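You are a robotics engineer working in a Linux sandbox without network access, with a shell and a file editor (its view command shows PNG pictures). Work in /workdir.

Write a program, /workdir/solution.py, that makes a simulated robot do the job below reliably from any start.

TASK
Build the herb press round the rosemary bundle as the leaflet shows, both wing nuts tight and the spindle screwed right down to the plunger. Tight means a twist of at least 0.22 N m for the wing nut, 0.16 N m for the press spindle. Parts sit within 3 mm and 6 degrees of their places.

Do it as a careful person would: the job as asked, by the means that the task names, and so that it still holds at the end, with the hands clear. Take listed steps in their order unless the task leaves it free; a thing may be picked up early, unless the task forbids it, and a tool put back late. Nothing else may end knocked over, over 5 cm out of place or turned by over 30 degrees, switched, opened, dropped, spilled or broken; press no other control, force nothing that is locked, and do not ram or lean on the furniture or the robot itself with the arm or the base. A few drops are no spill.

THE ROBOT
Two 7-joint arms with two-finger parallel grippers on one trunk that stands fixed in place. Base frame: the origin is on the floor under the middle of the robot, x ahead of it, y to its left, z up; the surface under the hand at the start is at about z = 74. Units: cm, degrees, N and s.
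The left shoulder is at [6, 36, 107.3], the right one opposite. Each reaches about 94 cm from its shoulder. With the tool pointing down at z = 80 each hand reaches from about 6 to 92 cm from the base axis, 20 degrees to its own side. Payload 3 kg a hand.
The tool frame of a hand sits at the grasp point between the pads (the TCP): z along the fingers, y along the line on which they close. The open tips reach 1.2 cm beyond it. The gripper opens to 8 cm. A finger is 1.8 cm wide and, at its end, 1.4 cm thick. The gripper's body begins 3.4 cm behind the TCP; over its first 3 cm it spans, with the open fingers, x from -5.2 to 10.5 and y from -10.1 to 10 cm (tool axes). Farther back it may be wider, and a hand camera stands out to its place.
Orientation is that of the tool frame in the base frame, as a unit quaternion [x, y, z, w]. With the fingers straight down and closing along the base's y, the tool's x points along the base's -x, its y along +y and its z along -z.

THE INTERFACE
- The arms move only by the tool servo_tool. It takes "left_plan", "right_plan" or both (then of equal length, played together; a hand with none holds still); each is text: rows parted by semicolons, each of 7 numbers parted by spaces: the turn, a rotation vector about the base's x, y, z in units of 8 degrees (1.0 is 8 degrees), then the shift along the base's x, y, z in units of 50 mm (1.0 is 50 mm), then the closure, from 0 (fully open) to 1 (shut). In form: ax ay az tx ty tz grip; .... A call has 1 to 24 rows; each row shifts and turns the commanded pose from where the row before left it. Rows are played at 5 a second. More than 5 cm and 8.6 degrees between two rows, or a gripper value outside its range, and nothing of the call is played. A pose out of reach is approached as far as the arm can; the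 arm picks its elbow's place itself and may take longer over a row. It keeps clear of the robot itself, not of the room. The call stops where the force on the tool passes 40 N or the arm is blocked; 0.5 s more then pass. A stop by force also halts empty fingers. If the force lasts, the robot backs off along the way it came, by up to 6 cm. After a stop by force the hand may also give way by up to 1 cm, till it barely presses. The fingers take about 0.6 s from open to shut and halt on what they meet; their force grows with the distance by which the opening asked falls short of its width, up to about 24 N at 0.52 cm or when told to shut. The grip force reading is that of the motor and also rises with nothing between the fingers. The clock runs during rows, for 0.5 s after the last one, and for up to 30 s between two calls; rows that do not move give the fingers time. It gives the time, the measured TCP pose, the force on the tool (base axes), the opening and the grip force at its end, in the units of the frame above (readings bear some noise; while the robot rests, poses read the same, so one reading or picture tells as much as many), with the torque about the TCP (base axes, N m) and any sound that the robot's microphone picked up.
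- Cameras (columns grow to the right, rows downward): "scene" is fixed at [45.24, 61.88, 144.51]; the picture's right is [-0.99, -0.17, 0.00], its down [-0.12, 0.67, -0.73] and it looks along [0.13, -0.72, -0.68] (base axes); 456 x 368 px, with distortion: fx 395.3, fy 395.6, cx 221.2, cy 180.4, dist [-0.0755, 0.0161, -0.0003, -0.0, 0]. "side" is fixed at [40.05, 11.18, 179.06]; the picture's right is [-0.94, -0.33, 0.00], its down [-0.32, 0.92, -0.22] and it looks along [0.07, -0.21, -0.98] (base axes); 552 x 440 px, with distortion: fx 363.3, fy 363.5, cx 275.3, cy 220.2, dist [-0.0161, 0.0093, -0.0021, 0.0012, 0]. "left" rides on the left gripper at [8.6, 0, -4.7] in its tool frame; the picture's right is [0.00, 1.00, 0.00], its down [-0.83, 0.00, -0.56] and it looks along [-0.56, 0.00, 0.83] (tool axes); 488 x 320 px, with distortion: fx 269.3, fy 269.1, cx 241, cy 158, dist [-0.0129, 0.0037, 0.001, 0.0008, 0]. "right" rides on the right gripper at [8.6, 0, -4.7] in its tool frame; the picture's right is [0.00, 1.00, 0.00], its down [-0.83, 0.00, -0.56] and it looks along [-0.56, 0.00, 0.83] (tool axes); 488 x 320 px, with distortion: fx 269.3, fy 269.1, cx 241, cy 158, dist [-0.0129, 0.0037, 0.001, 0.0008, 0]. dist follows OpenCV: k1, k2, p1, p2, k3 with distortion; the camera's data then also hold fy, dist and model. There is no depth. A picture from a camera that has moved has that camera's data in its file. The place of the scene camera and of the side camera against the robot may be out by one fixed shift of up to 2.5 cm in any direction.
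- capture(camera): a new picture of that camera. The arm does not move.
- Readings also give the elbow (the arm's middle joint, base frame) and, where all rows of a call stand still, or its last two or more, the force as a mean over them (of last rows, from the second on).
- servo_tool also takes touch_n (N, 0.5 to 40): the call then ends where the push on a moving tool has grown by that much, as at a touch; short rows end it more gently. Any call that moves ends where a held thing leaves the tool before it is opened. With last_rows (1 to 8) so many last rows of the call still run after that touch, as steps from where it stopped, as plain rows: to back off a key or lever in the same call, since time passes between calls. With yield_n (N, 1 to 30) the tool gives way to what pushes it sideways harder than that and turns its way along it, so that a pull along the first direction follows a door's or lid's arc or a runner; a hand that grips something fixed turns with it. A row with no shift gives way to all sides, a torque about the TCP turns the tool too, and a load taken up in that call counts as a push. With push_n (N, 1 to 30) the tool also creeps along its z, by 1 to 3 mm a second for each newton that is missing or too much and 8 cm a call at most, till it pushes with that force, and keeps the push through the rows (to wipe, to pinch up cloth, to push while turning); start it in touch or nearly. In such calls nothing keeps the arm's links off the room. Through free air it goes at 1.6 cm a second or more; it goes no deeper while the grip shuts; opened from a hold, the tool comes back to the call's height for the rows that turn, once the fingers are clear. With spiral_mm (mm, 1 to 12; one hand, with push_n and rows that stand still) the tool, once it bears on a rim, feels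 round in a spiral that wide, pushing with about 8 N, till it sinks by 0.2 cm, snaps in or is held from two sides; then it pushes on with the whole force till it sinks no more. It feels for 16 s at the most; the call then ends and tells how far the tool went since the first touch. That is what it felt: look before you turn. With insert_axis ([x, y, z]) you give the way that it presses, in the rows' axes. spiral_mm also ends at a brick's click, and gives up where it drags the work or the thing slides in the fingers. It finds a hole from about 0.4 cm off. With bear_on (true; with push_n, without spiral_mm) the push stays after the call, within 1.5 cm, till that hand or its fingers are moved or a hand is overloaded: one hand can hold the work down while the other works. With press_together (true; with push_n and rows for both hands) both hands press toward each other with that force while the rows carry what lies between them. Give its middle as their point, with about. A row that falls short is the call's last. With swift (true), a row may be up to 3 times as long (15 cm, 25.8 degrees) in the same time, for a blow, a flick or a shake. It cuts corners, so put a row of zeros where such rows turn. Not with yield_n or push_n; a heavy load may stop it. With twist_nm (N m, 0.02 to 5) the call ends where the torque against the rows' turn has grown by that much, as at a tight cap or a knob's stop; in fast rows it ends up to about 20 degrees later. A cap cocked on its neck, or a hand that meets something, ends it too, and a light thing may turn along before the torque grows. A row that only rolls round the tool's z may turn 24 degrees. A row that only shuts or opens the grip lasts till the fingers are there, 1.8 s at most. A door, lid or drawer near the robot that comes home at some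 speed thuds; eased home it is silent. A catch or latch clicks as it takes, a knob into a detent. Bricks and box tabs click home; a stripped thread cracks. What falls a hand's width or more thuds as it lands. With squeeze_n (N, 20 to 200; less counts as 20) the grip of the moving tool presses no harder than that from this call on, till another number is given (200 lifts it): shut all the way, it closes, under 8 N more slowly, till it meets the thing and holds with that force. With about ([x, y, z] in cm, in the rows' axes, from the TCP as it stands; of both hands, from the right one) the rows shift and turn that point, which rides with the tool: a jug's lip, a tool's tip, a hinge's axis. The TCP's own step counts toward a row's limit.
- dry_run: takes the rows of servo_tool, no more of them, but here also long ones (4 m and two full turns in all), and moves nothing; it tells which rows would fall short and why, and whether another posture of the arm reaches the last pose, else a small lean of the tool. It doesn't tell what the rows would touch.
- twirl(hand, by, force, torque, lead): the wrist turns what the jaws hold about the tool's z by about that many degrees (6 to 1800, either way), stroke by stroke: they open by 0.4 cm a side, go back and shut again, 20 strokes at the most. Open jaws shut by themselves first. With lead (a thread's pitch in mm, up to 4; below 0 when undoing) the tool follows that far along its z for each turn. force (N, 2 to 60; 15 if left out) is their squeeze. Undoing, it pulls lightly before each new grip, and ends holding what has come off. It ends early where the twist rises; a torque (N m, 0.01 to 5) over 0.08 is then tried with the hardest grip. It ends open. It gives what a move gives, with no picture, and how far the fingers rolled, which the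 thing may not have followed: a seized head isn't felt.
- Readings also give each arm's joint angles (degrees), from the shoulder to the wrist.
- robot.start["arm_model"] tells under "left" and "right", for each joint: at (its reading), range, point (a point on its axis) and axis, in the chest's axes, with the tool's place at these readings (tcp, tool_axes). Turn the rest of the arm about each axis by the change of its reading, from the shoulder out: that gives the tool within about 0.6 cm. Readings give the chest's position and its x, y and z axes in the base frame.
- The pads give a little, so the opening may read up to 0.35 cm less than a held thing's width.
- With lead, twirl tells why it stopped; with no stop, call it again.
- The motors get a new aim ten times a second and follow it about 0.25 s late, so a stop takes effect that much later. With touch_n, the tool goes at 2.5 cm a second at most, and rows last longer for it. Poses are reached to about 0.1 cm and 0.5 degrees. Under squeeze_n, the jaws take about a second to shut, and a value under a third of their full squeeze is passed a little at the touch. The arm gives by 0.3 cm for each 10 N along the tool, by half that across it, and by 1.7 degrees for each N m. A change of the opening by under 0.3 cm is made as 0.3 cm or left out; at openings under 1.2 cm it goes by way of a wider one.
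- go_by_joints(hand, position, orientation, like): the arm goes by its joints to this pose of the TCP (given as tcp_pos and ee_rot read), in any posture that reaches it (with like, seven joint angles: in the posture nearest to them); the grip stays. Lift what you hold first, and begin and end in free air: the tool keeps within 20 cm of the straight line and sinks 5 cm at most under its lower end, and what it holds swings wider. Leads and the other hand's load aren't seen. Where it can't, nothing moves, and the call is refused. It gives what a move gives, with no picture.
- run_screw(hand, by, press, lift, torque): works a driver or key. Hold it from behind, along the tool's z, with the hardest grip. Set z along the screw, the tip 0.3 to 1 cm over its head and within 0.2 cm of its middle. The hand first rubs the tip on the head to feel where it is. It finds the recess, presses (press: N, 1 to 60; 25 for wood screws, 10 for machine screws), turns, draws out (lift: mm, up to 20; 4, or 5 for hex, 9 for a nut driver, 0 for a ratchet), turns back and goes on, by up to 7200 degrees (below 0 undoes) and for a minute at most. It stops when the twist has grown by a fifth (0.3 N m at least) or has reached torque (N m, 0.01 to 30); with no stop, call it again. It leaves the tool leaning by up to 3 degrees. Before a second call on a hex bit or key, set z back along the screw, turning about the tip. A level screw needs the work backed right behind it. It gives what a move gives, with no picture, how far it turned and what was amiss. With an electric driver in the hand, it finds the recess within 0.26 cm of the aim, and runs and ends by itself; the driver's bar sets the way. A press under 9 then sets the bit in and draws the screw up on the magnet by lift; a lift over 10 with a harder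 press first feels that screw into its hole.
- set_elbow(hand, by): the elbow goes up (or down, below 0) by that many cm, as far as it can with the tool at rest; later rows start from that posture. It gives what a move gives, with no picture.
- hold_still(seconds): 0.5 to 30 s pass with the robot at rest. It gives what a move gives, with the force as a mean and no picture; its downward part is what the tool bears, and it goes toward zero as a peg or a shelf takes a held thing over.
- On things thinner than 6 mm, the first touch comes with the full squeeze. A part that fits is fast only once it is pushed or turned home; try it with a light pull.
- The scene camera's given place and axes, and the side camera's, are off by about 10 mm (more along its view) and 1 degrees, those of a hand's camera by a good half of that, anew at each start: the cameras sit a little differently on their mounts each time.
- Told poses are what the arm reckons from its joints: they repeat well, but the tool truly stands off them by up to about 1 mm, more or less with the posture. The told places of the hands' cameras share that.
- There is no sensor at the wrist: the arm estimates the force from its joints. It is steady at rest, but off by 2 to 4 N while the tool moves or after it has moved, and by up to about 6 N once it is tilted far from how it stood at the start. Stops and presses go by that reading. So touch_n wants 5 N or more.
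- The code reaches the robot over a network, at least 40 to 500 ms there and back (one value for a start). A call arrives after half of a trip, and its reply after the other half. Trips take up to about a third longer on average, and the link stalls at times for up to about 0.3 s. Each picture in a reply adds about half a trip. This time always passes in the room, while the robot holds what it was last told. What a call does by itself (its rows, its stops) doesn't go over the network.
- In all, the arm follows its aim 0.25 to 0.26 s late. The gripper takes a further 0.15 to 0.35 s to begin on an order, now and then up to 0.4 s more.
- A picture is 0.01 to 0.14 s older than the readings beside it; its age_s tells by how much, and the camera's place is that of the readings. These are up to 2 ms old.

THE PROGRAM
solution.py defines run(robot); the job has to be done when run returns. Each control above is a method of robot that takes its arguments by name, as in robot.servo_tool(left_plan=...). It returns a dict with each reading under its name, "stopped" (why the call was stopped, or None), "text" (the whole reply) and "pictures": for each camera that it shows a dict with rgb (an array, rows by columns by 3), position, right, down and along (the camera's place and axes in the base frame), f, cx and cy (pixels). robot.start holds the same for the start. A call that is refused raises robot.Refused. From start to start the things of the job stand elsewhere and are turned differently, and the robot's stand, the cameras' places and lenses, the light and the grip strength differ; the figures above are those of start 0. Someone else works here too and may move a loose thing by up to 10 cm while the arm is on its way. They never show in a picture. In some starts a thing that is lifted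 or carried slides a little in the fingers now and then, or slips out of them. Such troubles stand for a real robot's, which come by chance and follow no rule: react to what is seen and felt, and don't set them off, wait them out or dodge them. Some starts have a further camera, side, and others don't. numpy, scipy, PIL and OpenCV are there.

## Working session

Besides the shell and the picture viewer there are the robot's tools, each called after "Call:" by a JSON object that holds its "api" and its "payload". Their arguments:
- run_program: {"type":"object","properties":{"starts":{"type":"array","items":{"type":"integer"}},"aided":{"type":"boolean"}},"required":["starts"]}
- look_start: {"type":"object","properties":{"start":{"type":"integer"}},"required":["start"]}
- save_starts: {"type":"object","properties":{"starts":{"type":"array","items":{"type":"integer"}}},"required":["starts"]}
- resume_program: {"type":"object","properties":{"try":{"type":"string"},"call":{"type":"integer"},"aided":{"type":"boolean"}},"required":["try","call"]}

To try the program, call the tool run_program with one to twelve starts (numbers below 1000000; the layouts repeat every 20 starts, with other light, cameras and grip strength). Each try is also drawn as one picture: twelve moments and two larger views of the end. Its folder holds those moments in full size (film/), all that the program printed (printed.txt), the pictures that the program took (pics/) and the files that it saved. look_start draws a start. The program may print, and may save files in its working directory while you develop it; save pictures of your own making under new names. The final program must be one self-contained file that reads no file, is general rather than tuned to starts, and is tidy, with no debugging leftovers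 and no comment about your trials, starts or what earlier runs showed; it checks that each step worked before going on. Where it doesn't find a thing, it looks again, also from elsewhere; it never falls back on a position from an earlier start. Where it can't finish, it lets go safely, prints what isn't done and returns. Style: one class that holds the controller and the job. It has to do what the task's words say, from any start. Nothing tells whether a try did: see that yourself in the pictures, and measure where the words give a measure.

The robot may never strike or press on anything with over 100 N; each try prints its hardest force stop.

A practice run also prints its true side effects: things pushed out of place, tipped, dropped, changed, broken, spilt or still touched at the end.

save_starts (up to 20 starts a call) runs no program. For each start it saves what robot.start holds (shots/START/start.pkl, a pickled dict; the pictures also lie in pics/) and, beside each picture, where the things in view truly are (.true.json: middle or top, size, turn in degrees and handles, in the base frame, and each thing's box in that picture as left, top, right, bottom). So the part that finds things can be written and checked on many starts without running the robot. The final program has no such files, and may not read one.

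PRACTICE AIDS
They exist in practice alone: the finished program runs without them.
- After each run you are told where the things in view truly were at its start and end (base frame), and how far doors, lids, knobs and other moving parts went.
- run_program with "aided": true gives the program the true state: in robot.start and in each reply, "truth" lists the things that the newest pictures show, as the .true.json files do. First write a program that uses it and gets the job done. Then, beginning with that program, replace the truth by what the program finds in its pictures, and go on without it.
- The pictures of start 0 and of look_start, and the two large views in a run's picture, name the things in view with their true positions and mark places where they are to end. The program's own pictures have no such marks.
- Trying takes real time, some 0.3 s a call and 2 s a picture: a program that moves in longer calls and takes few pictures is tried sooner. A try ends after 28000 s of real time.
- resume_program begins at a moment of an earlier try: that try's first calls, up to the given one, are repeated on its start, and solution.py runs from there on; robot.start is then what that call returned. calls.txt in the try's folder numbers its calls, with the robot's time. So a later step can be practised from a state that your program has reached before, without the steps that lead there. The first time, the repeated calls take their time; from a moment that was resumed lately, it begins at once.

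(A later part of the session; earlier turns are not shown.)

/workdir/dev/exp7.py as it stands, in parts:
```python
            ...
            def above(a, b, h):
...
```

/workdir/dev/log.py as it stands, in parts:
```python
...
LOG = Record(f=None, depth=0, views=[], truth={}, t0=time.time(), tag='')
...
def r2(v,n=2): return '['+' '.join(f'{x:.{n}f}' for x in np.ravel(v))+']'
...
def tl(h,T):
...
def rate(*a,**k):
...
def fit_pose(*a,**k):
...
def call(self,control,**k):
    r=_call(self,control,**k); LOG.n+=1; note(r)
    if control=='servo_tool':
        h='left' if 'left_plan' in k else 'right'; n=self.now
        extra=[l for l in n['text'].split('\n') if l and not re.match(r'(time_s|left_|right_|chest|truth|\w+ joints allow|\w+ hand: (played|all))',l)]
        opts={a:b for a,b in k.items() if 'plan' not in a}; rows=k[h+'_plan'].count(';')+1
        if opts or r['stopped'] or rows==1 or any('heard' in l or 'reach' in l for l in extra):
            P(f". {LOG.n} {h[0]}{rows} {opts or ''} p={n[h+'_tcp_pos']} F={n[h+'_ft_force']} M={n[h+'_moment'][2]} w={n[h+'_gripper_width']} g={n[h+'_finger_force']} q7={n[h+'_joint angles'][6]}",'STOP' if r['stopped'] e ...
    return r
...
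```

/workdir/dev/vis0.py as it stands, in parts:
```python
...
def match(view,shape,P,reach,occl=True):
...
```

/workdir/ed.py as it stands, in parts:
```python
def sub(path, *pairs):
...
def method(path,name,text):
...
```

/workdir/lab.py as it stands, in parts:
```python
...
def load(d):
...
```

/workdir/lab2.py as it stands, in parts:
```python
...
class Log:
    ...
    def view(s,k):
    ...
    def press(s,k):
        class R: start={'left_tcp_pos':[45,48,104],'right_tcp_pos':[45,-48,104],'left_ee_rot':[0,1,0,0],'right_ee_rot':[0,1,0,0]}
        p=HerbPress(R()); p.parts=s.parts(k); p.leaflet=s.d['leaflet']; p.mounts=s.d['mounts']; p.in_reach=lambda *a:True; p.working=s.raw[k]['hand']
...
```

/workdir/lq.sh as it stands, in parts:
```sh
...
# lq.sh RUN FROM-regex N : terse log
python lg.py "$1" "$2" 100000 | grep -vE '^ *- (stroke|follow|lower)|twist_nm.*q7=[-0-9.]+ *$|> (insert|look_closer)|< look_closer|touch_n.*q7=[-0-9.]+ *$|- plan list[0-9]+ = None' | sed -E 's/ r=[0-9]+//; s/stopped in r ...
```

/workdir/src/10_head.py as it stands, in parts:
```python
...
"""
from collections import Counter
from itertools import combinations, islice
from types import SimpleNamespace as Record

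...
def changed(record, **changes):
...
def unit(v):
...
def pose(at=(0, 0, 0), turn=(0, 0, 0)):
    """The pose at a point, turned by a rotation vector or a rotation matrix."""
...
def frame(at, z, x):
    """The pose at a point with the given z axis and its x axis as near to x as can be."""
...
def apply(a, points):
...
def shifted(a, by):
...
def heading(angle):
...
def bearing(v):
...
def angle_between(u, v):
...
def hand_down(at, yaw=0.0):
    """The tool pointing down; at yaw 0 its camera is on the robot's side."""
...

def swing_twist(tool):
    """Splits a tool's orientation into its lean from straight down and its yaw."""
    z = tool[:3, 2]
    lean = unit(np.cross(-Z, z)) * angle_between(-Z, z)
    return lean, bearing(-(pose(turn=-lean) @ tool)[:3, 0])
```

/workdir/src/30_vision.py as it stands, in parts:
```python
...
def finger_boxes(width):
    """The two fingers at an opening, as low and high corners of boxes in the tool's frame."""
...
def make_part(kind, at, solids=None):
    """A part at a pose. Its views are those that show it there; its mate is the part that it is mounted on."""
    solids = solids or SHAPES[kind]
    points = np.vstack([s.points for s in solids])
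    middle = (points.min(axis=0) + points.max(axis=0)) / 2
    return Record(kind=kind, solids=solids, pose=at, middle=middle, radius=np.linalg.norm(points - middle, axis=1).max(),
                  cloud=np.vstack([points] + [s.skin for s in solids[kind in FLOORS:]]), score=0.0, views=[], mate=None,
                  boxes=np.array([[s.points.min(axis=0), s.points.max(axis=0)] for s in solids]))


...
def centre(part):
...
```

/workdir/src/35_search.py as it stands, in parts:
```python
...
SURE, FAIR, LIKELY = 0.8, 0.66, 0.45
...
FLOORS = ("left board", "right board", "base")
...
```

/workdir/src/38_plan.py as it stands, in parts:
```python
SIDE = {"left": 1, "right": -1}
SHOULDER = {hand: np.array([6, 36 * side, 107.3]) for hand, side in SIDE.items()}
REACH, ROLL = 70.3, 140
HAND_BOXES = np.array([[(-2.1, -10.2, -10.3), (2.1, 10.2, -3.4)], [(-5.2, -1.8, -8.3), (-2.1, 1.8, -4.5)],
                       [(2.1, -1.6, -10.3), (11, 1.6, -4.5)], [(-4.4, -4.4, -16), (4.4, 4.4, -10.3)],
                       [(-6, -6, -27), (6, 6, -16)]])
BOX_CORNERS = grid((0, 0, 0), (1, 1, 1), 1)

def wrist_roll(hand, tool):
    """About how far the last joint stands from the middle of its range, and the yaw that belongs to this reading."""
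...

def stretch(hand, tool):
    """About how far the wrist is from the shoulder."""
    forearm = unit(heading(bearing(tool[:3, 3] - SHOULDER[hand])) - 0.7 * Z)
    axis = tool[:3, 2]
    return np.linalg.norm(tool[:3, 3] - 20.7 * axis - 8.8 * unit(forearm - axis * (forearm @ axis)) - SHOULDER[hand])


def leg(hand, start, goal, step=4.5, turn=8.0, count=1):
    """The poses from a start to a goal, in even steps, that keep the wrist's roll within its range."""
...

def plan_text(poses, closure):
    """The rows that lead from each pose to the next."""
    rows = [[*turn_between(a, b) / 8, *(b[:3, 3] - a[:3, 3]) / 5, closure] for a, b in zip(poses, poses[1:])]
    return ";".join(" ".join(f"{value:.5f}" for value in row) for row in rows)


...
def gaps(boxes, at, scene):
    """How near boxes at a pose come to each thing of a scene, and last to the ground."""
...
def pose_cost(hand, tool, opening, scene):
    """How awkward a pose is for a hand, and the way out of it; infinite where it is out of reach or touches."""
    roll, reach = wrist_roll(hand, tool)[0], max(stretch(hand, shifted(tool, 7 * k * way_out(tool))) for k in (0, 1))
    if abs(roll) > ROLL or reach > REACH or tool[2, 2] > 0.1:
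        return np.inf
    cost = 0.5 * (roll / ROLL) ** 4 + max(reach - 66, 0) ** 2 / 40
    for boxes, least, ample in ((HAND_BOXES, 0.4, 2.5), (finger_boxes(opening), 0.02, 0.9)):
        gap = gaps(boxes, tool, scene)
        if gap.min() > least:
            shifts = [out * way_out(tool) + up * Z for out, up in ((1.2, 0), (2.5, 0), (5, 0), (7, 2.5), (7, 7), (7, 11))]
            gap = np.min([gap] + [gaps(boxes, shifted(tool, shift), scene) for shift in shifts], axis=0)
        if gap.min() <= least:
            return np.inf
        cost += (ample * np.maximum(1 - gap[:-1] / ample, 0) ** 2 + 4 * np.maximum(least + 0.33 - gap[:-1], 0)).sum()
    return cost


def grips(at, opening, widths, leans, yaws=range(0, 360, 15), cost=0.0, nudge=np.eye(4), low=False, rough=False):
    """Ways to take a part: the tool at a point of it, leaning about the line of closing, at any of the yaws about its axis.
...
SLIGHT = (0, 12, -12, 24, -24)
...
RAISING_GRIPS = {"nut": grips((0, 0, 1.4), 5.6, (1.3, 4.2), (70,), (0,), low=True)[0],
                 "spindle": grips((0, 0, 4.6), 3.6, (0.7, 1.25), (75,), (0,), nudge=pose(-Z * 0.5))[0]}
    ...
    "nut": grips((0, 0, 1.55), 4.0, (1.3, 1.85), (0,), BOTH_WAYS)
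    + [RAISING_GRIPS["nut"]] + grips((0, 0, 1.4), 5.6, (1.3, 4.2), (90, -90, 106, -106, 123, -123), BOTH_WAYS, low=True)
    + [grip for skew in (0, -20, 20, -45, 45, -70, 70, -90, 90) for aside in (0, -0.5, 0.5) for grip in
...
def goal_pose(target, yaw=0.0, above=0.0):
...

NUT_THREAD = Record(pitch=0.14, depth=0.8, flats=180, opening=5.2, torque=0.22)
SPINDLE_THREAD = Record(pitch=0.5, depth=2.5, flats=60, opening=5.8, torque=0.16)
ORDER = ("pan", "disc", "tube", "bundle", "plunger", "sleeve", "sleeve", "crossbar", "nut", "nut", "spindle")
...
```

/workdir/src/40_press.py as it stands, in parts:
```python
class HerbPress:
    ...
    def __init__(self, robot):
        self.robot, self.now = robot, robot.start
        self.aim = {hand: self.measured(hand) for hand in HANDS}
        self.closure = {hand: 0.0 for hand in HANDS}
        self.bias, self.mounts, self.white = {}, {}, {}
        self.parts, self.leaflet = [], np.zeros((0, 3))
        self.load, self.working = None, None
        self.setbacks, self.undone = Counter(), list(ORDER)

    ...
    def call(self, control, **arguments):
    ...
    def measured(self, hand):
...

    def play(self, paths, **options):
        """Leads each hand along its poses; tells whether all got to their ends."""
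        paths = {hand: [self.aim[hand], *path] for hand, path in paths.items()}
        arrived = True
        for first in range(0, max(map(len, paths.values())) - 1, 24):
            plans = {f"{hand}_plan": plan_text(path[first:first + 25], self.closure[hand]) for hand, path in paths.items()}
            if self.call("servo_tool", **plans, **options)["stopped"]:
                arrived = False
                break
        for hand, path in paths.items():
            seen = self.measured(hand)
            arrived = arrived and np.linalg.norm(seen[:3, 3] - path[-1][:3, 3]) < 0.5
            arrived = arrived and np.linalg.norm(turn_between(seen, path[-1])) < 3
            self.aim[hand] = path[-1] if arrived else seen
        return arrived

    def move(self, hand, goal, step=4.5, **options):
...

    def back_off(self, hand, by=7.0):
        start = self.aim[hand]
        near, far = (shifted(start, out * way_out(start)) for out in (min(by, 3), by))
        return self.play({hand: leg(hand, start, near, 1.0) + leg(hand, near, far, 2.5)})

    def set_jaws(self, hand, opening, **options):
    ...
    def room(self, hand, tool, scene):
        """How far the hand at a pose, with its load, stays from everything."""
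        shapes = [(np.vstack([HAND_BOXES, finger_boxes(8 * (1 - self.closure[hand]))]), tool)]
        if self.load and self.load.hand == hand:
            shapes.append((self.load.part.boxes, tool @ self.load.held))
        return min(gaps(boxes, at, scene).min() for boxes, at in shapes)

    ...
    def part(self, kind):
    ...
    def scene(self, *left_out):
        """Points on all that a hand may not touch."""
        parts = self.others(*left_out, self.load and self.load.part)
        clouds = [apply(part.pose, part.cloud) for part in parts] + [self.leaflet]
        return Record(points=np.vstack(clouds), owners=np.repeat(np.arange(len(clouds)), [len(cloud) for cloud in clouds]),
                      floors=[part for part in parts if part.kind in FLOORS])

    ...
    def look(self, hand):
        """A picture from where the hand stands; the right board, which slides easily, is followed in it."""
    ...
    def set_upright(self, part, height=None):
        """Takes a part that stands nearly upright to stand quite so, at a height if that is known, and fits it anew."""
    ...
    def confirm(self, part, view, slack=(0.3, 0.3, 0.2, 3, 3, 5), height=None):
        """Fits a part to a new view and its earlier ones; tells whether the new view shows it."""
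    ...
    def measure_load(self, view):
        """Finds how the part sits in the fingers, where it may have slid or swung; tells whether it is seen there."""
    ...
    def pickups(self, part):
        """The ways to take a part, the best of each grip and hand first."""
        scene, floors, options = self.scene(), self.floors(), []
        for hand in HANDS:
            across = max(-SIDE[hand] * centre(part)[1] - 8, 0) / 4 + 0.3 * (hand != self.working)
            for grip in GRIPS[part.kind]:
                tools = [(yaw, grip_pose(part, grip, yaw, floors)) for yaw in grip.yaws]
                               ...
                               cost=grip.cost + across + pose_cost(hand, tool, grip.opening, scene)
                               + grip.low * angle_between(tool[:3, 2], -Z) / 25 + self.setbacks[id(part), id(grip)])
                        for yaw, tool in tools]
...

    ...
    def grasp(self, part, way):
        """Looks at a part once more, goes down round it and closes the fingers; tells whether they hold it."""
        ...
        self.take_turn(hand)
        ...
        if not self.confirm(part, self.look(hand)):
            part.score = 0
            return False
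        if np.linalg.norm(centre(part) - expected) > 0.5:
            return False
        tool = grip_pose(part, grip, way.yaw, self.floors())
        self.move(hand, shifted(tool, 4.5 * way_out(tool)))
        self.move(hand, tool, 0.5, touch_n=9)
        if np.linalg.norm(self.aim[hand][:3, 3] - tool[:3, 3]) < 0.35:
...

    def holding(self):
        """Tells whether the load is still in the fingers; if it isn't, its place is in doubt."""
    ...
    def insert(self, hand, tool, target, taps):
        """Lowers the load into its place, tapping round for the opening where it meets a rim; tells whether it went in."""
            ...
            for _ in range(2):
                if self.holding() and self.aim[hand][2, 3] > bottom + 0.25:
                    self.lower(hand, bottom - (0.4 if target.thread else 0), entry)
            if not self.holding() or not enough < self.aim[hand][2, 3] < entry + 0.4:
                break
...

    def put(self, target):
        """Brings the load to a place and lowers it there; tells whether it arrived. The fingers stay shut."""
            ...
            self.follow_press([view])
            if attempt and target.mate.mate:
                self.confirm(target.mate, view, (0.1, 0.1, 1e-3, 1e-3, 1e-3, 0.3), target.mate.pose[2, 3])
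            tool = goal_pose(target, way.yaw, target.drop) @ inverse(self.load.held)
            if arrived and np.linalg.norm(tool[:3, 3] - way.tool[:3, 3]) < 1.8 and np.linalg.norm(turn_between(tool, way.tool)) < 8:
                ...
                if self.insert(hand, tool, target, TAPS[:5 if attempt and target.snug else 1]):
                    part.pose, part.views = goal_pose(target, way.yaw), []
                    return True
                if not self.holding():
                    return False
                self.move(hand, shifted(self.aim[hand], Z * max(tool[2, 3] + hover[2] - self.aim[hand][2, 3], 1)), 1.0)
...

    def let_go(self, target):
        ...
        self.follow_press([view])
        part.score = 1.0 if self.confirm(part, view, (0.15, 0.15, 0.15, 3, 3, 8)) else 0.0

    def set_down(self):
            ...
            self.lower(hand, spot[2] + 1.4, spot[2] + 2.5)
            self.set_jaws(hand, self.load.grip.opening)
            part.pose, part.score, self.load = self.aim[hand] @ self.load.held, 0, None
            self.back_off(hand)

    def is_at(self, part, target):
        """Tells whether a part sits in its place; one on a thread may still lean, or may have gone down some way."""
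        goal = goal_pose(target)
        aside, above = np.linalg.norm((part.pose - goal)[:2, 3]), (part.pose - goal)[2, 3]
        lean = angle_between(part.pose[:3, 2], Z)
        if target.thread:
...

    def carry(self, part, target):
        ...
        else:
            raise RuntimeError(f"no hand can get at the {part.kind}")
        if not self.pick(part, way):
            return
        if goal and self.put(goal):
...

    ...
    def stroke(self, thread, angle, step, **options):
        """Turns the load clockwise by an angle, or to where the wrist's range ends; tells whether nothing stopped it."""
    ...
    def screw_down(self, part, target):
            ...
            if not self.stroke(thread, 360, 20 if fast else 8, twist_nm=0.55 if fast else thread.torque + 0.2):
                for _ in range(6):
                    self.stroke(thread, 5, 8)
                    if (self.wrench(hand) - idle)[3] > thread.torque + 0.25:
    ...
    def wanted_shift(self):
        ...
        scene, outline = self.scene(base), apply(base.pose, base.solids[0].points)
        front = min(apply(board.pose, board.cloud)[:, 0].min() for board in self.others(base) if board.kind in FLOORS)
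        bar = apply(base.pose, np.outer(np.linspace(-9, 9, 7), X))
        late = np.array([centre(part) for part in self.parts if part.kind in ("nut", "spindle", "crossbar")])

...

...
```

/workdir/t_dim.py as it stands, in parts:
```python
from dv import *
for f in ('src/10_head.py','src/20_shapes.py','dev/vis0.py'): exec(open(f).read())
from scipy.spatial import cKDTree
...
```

```bash
cd /workdir && cat ed.py && python - <<'E'
from ed import *
sub('src/38_plan.py',
('''BOX_CORNERS =''','''ARM_BOXES = np.array([[(-5, -4.6, -4.6), (12.5, 4.6, 4.6)], [(-4, -4, -28), (11, 4, -4.6)]])
BOX_CORNERS ='''),
('''def stretch(hand, tool):
    """About how far the wrist is from the shoulder."""
    forearm = unit(heading(bearing(tool[:3, 3] - SHOULDER[hand])) - 0.7 * Z)
    axis = tool[:3, 2]
    return np.linalg.norm(tool[:3, 3] - 20.7 * axis - 8.8 * unit(forearm - axis * (forearm @ axis)) - SHOULDER[hand])
''','''def outward(hand, tool):
    """The level line from the shoulder to the tool."""
    return (tool[:3, 3] - SHOULDER[hand]) * [1, 1, 0]


def wrist_pose(hand, tool):
    """About where the wrist is while the elbow is up, with z along the forearm and x to the side on which that bulges."""
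    forearm, axis = unit(unit(outward(hand, tool)) - 0.7 * Z), tool[:3, 2]
    ahead = unit(forearm - axis * (forearm @ axis))
    return frame(tool[:3, 3] - 20.7 * axis - 8.8 * ahead, forearm, SIDE[hand] * np.cross(axis, ahead))


def stretch(hand, tool):
    return np.linalg.norm(wrist_pose(hand, tool)[:3, 3] - SHOULDER[hand])
'''),
('''    if abs(roll) > ROLL or reach > REACH or tool[2, 2] > 0.1:
        return np.inf
    cost = 0.5 * (roll / ROLL) ** 4 + max(reach - 66, 0) ** 2 / 40
''','''    line = outward(hand, tool)
    forward = swing_twist(tool)[0] @ np.cross(unit(line), Z)
    if abs(roll) > ROLL or reach > REACH or tool[2, 2] > 0.1 or forward > max(np.linalg.norm(line) - 35, 25):
        return np.inf
    arm = gaps(ARM_BOXES, wrist_pose(hand, tool), scene).min()
    if arm < 1:
        return np.inf
    cost = 0.5 * (roll / ROLL) ** 4 + max(reach - 66, 0) ** 2 / 40 + max(forward - 15, 0) / 15 + 3 - arm
    cost += 10 * sum(np.linalg.norm((snag - tool)[:3, 3]) < 10 and angle_between(snag[:3, 2], tool[:3, 2]) < 15
                     for snag in scene.snags)
'''),
('''    + [RAISING_GRIPS["nut"]] + grips(''','''    + grips((0, 0, 1.3), 5.0, (0.2, 4.2), SLIGHT, range(0, 360, 30), 2.5, low=True, rough=True)
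    + [RAISING_GRIPS["nut"]] + grips('''),
('NUT_THREAD = Record(pitch=0.14, depth=0.8, flats=180, opening=5.2, torque=0.22)','NUT_THREAD = Record(pitch=0.14, depth=0.8, flats=180, opening=5.2, torque=0.22)'),
)
sub('src/10_head.py',('''def swing_twist(tool):''','''def leaning(tool):
    return angle_between(tool[:3, 2], -Z)


def swing_twist(tool):'''),
('''    z = tool[:3, 2]
    lean = unit(np.cross(-Z, z)) * angle_between(-Z, z)
''','''    lean = unit(np.cross(-Z, tool[:3, 2])) * leaning(tool)
'''))
P='src/40_press.py'
sub(P,
('''        self.setbacks, self.undone = Counter(), list(ORDER)''','''        self.setbacks, self.snags, self.undone = Counter(), [], list(ORDER)'''),
('''            if self.call("servo_tool", **plans, **options)["stopped"]:
                arrived = False
                break
''','''            if self.call("servo_tool", **plans, **options)["stopped"] or self.snagged():
                self.snags += [path[-1] for path in paths.values() if self.snagged()]
                arrived = False
                break
'''),
('''    def play(self, paths''','''    def snagged(self):
        """Tells whether the arm has met something in the last call."""
        return "leant on" in self.now["text"] or "was blocked" in self.now["text"]

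    def play(self, paths'''),
('''    def back_off(self, hand, by=7.0):''','''    def back_off(self, hand, by=7.0, **options):'''),
('''leg(hand, near, far, 2.5)})''','''leg(hand, near, far, 2.5)}, **options)'''),
('''        """How far the hand at a pose, with its load, stays from everything."""
        shapes = [(np.vstack([HAND_BOXES, finger_boxes(8 * (1 - self.closure[hand]))]), tool)]
''','''        """How far the hand at a pose, with its forearm and its load, stays from everything."""
        shapes = [(np.vstack([HAND_BOXES, finger_boxes(8 * (1 - self.closure[hand]))]), tool), (ARM_BOXES, wrist_pose(hand, tool))]
'''),
('''                      floors=[part for part in parts if part.kind in FLOORS])''','''                      floors=[part for part in parts if part.kind in FLOORS], snags=self.snags)'''),
('''+ grip.low * angle_between(tool[:3, 2], -Z) / 25''','''+ grip.low * leaning(tool) / 25'''),
('''            if attempt and target.mate.mate:
                self.confirm(target.mate, view, (0.1, 0.1, 1e-3, 1e-3, 1e-3, 0.3), target.mate.pose[2, 3])
''','''            if attempt and target.mate.mate:
                self.confirm(target.mate, view)
'''),
('''                    part.pose, part.views = goal_pose(target, way.yaw), []
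''','''                    part.pose, part.views = goal_pose(target, way.yaw), []
                    if target.thread is SPINDLE_THREAD:
                        self.feel_in(hand)
'''),
('''    def put(self, target):''','''    def feel_in(self, hand):
        """Presses the load down and circles with it till it sits in its hole."""
        still = plan_text([self.aim[hand]] * 4, self.closure[hand])
        self.call("servo_tool", **{f"{hand}_plan": still}, push_n=8, spiral_mm=4, insert_axis=[0, 0, -1])
        self.aim[hand] = self.measured(hand)

    def put(self, target):'''),
('''                if self.holding() and self.aim[hand][2, 3] > bottom + 0.25:''','''                if self.holding() and not self.snagged() and self.aim[hand][2, 3] > bottom + 0.25:'''),
('''            if not self.holding() or not enough <''','''            if not self.holding() or self.snagged() or not enough <'''),
('''        part.score = 1.0 if self.confirm(part, view, (0.15, 0.15, 0.15, 3, 3, 8)) else 0.0''','''        part.score = float(self.confirm(part, view) and (not target.snug or self.is_at(part, target)))'''),
('''            self.set_jaws(hand, self.load.grip.opening)
            part.pose, part.score, self.load = self.aim[hand] @ self.load.held, 0, None
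            self.back_off(hand)
''','''            self.release()
'''),
('''        aside, above = np.linalg.norm((part.pose - goal)[:2, 3]), (part.pose - goal)[2, 3]
''','''        aside, above = np.linalg.norm((centre(part) - apply(goal, part.middle))[:2]), (part.pose - goal)[2, 3]
'''),
('''        else:
            raise RuntimeError(f"no hand can get at the {part.kind}")
''','''        else:
            part.score = 0
            self.setbacks[id(part)] += 1
            if self.setbacks[id(part)] > 2:
                raise RuntimeError(f"no hand can get at the {part.kind}")
            return
'''),
('''                for _ in range(6):
                    self.stroke(thread, 5, 8)''','''                for _ in range(9):
                    self.stroke(thread, 3.5, 8)'''),
('''if board.kind in FLOORS)
''','''if board.kind in FLOORS) - 3
'''),
)
method(P,'travel','''    def lift_elbow(self, hand):
        """Brings an elbow that has swung aside back up, so that the forearm comes from above."""
        aside = np.cross(unit(outward(hand, self.aim[hand])), self.now[f"{hand}_elbow"] - SHOULDER[hand])[2]
        if abs(aside) > 10 and leaning(self.aim[hand]) < 30:
            with suppress(self.robot.Refused):
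                self.call("set_elbow", hand=hand, by=15)

    def travel(self, hand, goal):
        """Goes up, across and down to a pose, no higher than it takes to clear everything.

        A flat pose is reached by way of an upright one, so that the wrist bends the way that keeps it high.
        """
        self.lift_elbow(hand)
        start, scene = self.aim[hand], self.scene()
        bends = leaning(goal) > 45 and angle_between(start[:3, 2], goal[:3, 2]) > 12
        lowest = max(start[2, 3], goal[2, 3], 88 * bends)
        for height in np.arange(lowest, max(lowest, 108) + 1, 2.0):
            stops = [shifted(tool, Z * (height - tool[2, 3])) for tool in (start, goal)]
            if bends:
                stops.insert(1, hand_down(stops[0][:3, 3], np.mean([wrist_roll(hand, stop)[1] for stop in stops])))
            if all(self.room(hand, tool, scene) > 2.4 for tool in route(hand, stops, 2.5, 12)):
                break
        path = leg(hand, start, stops[0], 3) + route(hand, stops)
        if bends:
            if not self.play({hand: path}) or self.now[f"{hand}_joint angles"][5] < 10:
                self.snags.append(goal)
                return False
            path = []
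        path += leg(hand, stops[-1], goal, 2.5)
        return self.play({hand: path}) or (not self.now["stopped"] and not self.snagged() and self.move(hand, goal))
''')
method(P,'confirm','''    def confirm(self, part, view):
        """Fits a part to a new view and its earlier ones; tells whether the new view shows it.

        One view can't tell height from distance, so a part that was put in its place keeps its height and its tilt.
        """
        free = bool(part.views) and not part.mate
        slack = (0.3, 0.3, 0.2, 3, 3, 5) if free else (0.15, 0.15, 1e-3, 1e-3, 1e-3, 5)
        trial, others = changed(part, views=[view] + part.views[:3]), self.others(part)
        fit_pose(trial, trial.views, slack, others)
        if rate(changed(trial), [view], np.multiply(slack, 0.2), others, reaches=(1.5, 1)) < LIKELY:
            return False
        part.pose = trial.pose
        if free:
            part.views = trial.views
            self.set_upright(part)
        return True
''')
method(P,'pick','''    def release(self):
        """Opens the fingers where they are and draws back; the part's place is then in doubt."""
        load, self.load = self.load, None
        self.set_jaws(load.hand, load.grip.opening)
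        load.part.pose, load.part.score = self.aim[load.hand] @ load.held, 0
        self.back_off(load.hand)

    def pick(self, part, way):
        """Takes a part and lifts it, unless it turns out to be fast; tells whether it is held."""
        if not self.grasp(part, way):
            return False
        self.back_off(way.hand, 6, touch_n=15)
        if self.holding() and self.now["stopped"]:
            self.move(way.hand, self.load.taken, 0.5, touch_n=20)
            self.release()
            self.setbacks[id(part), id(way.grip)] += 1
        if self.holding():
            self.measure_load(self.look(way.hand))
        return self.holding()
''')
sub('src/38_plan.py',('''def plan_text(''','''def route(hand, stops, *steps):
    return [tool for start, goal in zip(stops, stops[1:]) for tool in leg(hand, start, goal, *steps)]


def plan_text('''))
sub('src/10_head.py',('from collections import Counter\n','from collections import Counter\nfrom contextlib import suppress\n'))
sub('src/30_vision.py',('''    middle = (points.min(axis=0) + points.max(axis=0)) / 2
''','''    middle = (points.min(axis=0) + points.max(axis=0)) / 2
    standing = solids[1:] if kind in FLOORS else solids
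'''),('solids[kind in FLOORS:]','standing'))
sub('lab2.py',("'right_ee_rot':[0,1,0,0]}","'right_ee_rot':[0,1,0,0],'text':''}"))
sub('dev/log.py',("""q7={n[h+'_joint angles'][6]}\"""","""q={r2(n[h+'_joint angles'][2:],0)}\""""),
("""    if control=='servo_tool':""","""    if control=='set_elbow': P(f". {LOG.n} elbow {k['hand']} {r[k['hand']+'_elbow']} q={r2(r[k['hand']+'_joint angles'],0)} t={r['time_s']}",[l for l in r['text'].split('\\n') if not re.match(r'(time_s|left_|right_|chest|truth|\\w+ joints allow)',l)])
    if control=='servo_tool':"""))
E
sed -i 's/q7=\[-0-9.\]+ \*\$/q=\\[[-0-9 ]+\\] *$/g' lq.sh; cat lq.sh
cat > t38.py <<'E'
from lab2 import *
from t15 import tl
# forearm model against the logged contacts
for run,k,pos,goal in (('019_start107',73,None,None),):
    L=Log(run); ks=[k for k,r in enumerate(L.raw) if r['n']==271 or r['n']==270 or r['n']==272]; k=ks[0]; p=L.press(k); v=L.view(k)
    names=[q.kind for q in p.parts]+['leaflet','ground']
    tool=pose([70.57,-18.41,77.69],v.tool[:3,:3]); a=gaps(ARM_BOXES,wrist_pose('right',tool),p.scene())
    print(tl('right',tool),wrist_pose('right',tool)[:3,3],centre(p.part('base')),[(names[i],round(a[i],1)) for i in np.nonzero(a<3)[0]])
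E
python t38.py; python t15.py '019_*' 2>&1 | cut -c1-220
```

```text
def sub(path, *pairs):
    s=open(path).read()
    for a,b in pairs:
        assert s.count(a)==1,(path,a,s.count(a))
        s=s.replace(a,b)
    open(path,'w').write(s)
def method(path,name,text):
    import re
    s=open(path).read()
    m=re.search(r'^( *)def '+name+r'\(.*?(?=^\1(def |# |class )|^(def |[A-Z_]+[ ,])|\Z)',s,re.S|re.M); assert m,name
    old=m.group(0); tail=old[len(old.rstrip('\n')):]
    s=s[:m.start()]+(text.strip('\n')+tail if text.strip() else '')+s[m.end():]
    open(path,'w').write(s)
#!/bin/bash
# lq.sh RUN FROM-regex N : terse log
python lg.py "$1" "$2" 100000 | grep -vE '^ *- (stroke|follow|lower)|twist_nm.*q=\[[-0-9 ]+\] *$|> (insert|look_closer)|< look_closer|touch_n.*q=\[[-0-9 ]+\] *$|- plan list[0-9]+ = None' | sed -E 's/ r=[0-9]+//; s/stopped in row [0-9]+: //; s/; the commanded pose is now the measured one//; s/ x \[[^]]*\]//' | uniq | head -${3:-80} | cut -c1-${4:-190}
r [70.6 -18.4 77.7] lean 18 roll -90 str 55 [ 56.89 -20.08  95.47] [66.87 -1.34 81.45] []
runs/019_start101
spindle [71.2 -41.0 76.4] tilt 74 axis -99 32 goal 0 4 ('r [71.3 -40.5 76.3] lean 16 roll 29 str 58', 90, np.float64(2.4), False) [0.0 0.0 1.6]  0.3 0.3 1.0 s
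nut [58.9 -24.6 75.6] tilt 90 axis -175 49 goal 1 7 ('r [58.6 -24.7 76.3] lean 20 roll -54 str 41', 70, np.float64(2.8), False) [7.1 2.1 4.3]  0.7 0.3 0.1 s
nut [60.7 -37.1 75.7] tilt 91 axis -127 48 goal 1 7 ('r [60.6 -37.4 76.3] lean 21 roll 22 str 44', 70, np.float64(7.4), False) [7.1 2.1 4.3]  0.8 0.3 0.1 s
runs/019_start103
spindle [85.2 -28.7 76.5] tilt 79 axis -164 5 goal 0 4 ('r [84.7 -28.9 77.1] lean 4 roll -34 str 69', 75, np.float64(3.3), False) [0.0 0.0 1.6]  0.1 0.3 0.1 s
nut [72.9 -22.9 75.6] tilt 89 axis 115 45 goal 1 7 ('r [72.7 -22.6 76.3] lean 19 roll -134 str 59', 70, np.float64(3.5), False) [7.1 2.1 4.3]  0.7 0.3 0.1 s
nut [70.0 -13.2 75.7] tilt 84 axis 102 53 goal 5 7 ('r [69.9 -12.9 76.1] lean 6 roll 41 str 60', -90, np.float64(4.1), False) [-10.0 -4.5 0.8] [120, 135, 150, 165, 180, 195, 210] 0.8 0.4 0.4 s
runs/019_start107
spindle [76.7 -37.1 76.3] tilt 78 axis 22 6 goal 5 4 ('r [79.7 -35.9 77.3] lean 3 roll -24 str 66', -75, np.float64(4.0), True) None None 0.2 0.3 0.0 s
nut [68.6 -18.9 75.6] tilt 88 axis 34 47 goal 5 7 ('r [68.9 -18.7 76.1] lean 2 roll -26 str 57', -90, np.float64(1.9), False) [-7.5 0.5 0.8] [120, 135, 150, 165, 180, 195, 210, 225, 270] 0.6 0.4 0.2 s
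nut [65.5 -12.6 75.5] tilt 82 axis -161 4 goal 8 7 ('r [65.4 -12.7 76.5] lean 8 roll -2 str 59', 90, np.float64(7.3), True) None None 0.5 0.3 0.0 s
runs/019_start108
spindle [70.9 -49.6 76.4] tilt 76 axis 26 6 goal 5 4 ('r [73.8 -48.1 77.5] lean 1 roll -9 str 61', -75, np.float64(3.9), True) None None 0.2 0.2 0.0 s
nut [51.6 -31.6 75.6] tilt 91 axis -176 43 goal 1 7 ('r [51.3 -31.7 76.3] lean 21 roll -47 str 33', 70, np.float64(3.9), False) [7.1 2.1 4.3]  0.7 0.3 0.1 s
nut [61.0 -46.4 75.6] tilt 88 axis -82 51 goal 1 7 ('r [61.1 -46.7 76.3] lean 18 roll 76 str 51', 70, np.float64(6.9), False) [7.1 2.1 4.3]  0.7 0.3 0.1 s
runs/019_start109
spindle [68.4 -40.1 76.4] tilt 76 axis 89 6 goal 5 4 ('r [68.4 -36.9 77.5] lean 1 roll 44 str 54', -75, np.float64(3.9), True) None None 0.3 0.2 0.0 s
nut [56.9 -20.5 75.6] tilt 90 axis -73 61 goal 1 7 ('r [57.0 -20.8 76.3] lean 20 roll 59 str 46', 70, np.float64(2.5), False) [7.1 2.1 4.3]  0.9 0.3 0.1 s
nut [61.9 -36.8 75.6] tilt 90 axis 134 19 goal 1 7 ('r [61.6 -36.5 76.3] lean 20 roll -101 str 44', 70, np.float64(2.4), False) [7.1 2.1 4.3]  0.5 0.3 0.1 s
runs/019_start110
spindle [85.3 -42.9 76.4] tilt 77 axis -36 22 goal 0 4 ('r [85.6 -43.1 77.0] lean 13 roll 99 str 68', 90, np.float64(3.4), False) [0.0 0.0 1.6]  0.2 0.3 0.2 s
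nut [78.0 -35.7 75.6] tilt 89 axis 85 34 goal 5 7 ('r [78.0 -35.3 76.0] lean 1 roll 40 str 64', -90, np.float64(1.9), False) [0.0 -2.0 0.8] [60, 75, 90, 105, 120, 180] 0.6 0.3 0.2 s
nut [79.1 -31.1 75.7] tilt 87 axis 127 33 goal 1 7 ('r [78.9 -30.9 76.2] lean 17 roll -113 str 63', 70, np.float64(4.7), False) [7.1 2.1 4.3]  0.6 0.3 0.1 s
runs/019_start112
spindle [75.1 -57.9 76.0] tilt 69 axis 57 21 goal 0 4 ('r [75.3 -57.7 76.6] lean 21 roll -137 str 63', 90, np.float64(4.1), False) [0.0 0.0 1.6]  0.3 0.2 0.2 s
nut [67.6 -47.8 75.6] tilt 90 axis 45 36 goal 8 7 ('r [67.7 -47.7 76.1] lean 0 roll -34 str 55', -90, np.float64(5.5), True) None None 0.6 0.3 0.0 s
nut [72.0 -36.6 75.7] tilt 92 axis -74 58 goal 1 7 ('r [72.1 -36.9 76.3] lean 22 roll 77 str 61', 70, np.float64(3.5), False) [7.1 2.1 4.3]  0.8 0.3 0.1 s
runs/019_start113
spindle [69.6 -21.5 76.3] tilt 74 axis -135 25 goal 0 4 ('r [69.3 -21.8 76.9] lean 16 roll -19 str 62', 90, np.float64(2.8), False) [0.0 0.0 1.6]  0.3 0.3 0.8 s
nut [59.1 -9.2 75.6] tilt 89 axis -116 90 goal 1 7 ('r [59.0 -9.5 76.3] lean 19 roll 1 str 47', 70, np.float64(2.4), False) [7.1 2.1 4.3]  1.0 0.3 0.1 s
nut [60.1 -19.5 75.7] tilt 89 axis -68 88 goal 5 7 ('r [60.2 -19.8 76.0] lean 1 roll 50 str 49', 90, np.float64(1.9), False) [0.0 0.5 0.8] [225, 240, 255] 1.1 0.3 0.4 s
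runs/019_start117
spindle [61.9 -32.0 76.4] tilt 75 axis -86 39 goal 0 4 ('r [61.9 -32.5 77.0] lean 0 roll 45 str 48', 75, np.float64(2.8), False) [0.0 0.0 1.6]  0.4 0.2 0.5 s
nut [60.8 -23.9 75.6] tilt 89 axis -158 29 goal 8 7 ('r [60.7 -23.9 76.1] lean 1 roll -16 str 49', 90, np.float64(5.3), True) None None 0.5 0.3 0.0 s
nut [61.5 -19.0 75.6] tilt 91 axis 127 78 goal 1 7 ('r [61.3 -18.7 76.3] lean 21 roll -129 str 49', 70, np.float64(2.9), False) [7.1 2.1 4.3]  0.9 0.4 0.1 s
runs/019_start119
crossbar [50.5 -11.4 75.6] tilt 0 axis -131 14 goal 0 3 ('r [50.5 -11.4 76.1] lean 0 roll -10 str 43', 0, np.float64(0.0), False) [0.0 0.0 12.6]  0.2 0.1 0.1 s
spindle [64.5 -34.6 75.5] tilt 77 axis -140 8 goal 0 4 ('r [64.1 -35.0 76.1] lean 2 roll -5 str 50', 75, np.float64(3.1), False) [0.0 0.0 1.6]  0.2 0.3 0.1 s
nut [46.3 -19.2 74.7] tilt 79 axis 20 18 goal 8 7 ('r [46.5 -19.1 75.6] lean 11 roll -28 str 34', -90, np.float64(5.7), True) None None 0.8 0.4 0.0 s
nut [62.1 -6.3 74.7] tilt 124 axis 125 3 goal 8 7 ('r [61.7 -5.8 75.3] lean 1 roll 6 str 56', -123, np.float64(6.7), True) None None 0.8 0.3 0.0 s
runs/019_start5002
spindle [59.2 6.9 92.3] tilt 0 axis -114 9 goal 0 1 ('r [59.2 6.9 95.8] lean 0 roll -21 str 60', 0, np.float64(0.0), False) [0.0 0.0 1.6]  0.1 0.0 0.2 s
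nut [54.5 -18.2 75.7] tilt 92 axis 143 63 goal 1 7 ('r [54.2 -18.0 76.3] lean 22 roll -116 str 41', 70, np.float64(2.6), False) [7.1 2.1 4.3]  0.8 0.3 0.2 s
nut [56.0 -29.5 75.7] tilt 90 axis 140 50 goal 1 7 ('r [55.7 -29.3 76.3] lean 20 roll -104 str 39', 70, np.float64(2.4), False) [7.1 2.1 4.3]  0.6 0.3 0.1 s
runs/019_start5011
spindle [70.3 -36.8 82.0] tilt 75 axis -49 54 goal 0 4 ('r [70.6 -37.2 82.6] lean 0 roll 88 str 56', 75, np.float64(3.1), False) [0.0 0.0 1.6]  0.4 0.3 0.6 s
nut [59.4 -30.7 75.6] tilt 89 axis 58 27 goal 8 7 ('r [59.5 -30.6 76.1] lean 1 roll 53 str 46', -90, np.float64(5.3), True) None None 0.5 0.3 0.0 s
nut [53.6 -23.5 75.6] tilt 89 axis 77 88 goal 5 7 ('r [53.7 -23.2 76.0] lean 1 roll 18 str 42', -90, np.float64(1.8), False) [-7.5 -4.5 0.8] [75, 90, 105, 120, 135, 150, 165, 180, 195, 210] 0.9 0.3 0.3 s
```

```bash
cd /workdir && ls && wc -l src/*.py dev/log.py
```

```text
build.py
dev
dump.py
dv.py
ed.py
fk.py
lab.py
lab2.py
lg.py
lq.sh
mosaic.py
pics
runs
shots
show.py
solution.py
src
start0
t1.py
t10.py
t11.py
t12.py
t13.py
t14.py
t15.py
t16.py
t17.py
t18.py
t19.py
t2.py
t20.py
t21.py
t22.py
t23.py
t24.py
t25.py
t26.py
t27.py
t28.py
t29.py
t3.py
t30.py
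t31.py
t32.py
t33.py
t34.py
t35.py
t36.py
t37.py
t38.py
t4.py
t5.py
t6.py
t7.py
t8.py
t9.py
t9b.py
t_ba.py
t_cal.py
t_dim.py
v
   95 src/10_head.py
  107 src/20_shapes.py
   48 src/25_parts.py
  257 src/30_vision.py
  214 src/35_search.py
  179 src/38_plan.py
  719 src/40_press.py
  100 dev/log.py
 1719 total
```

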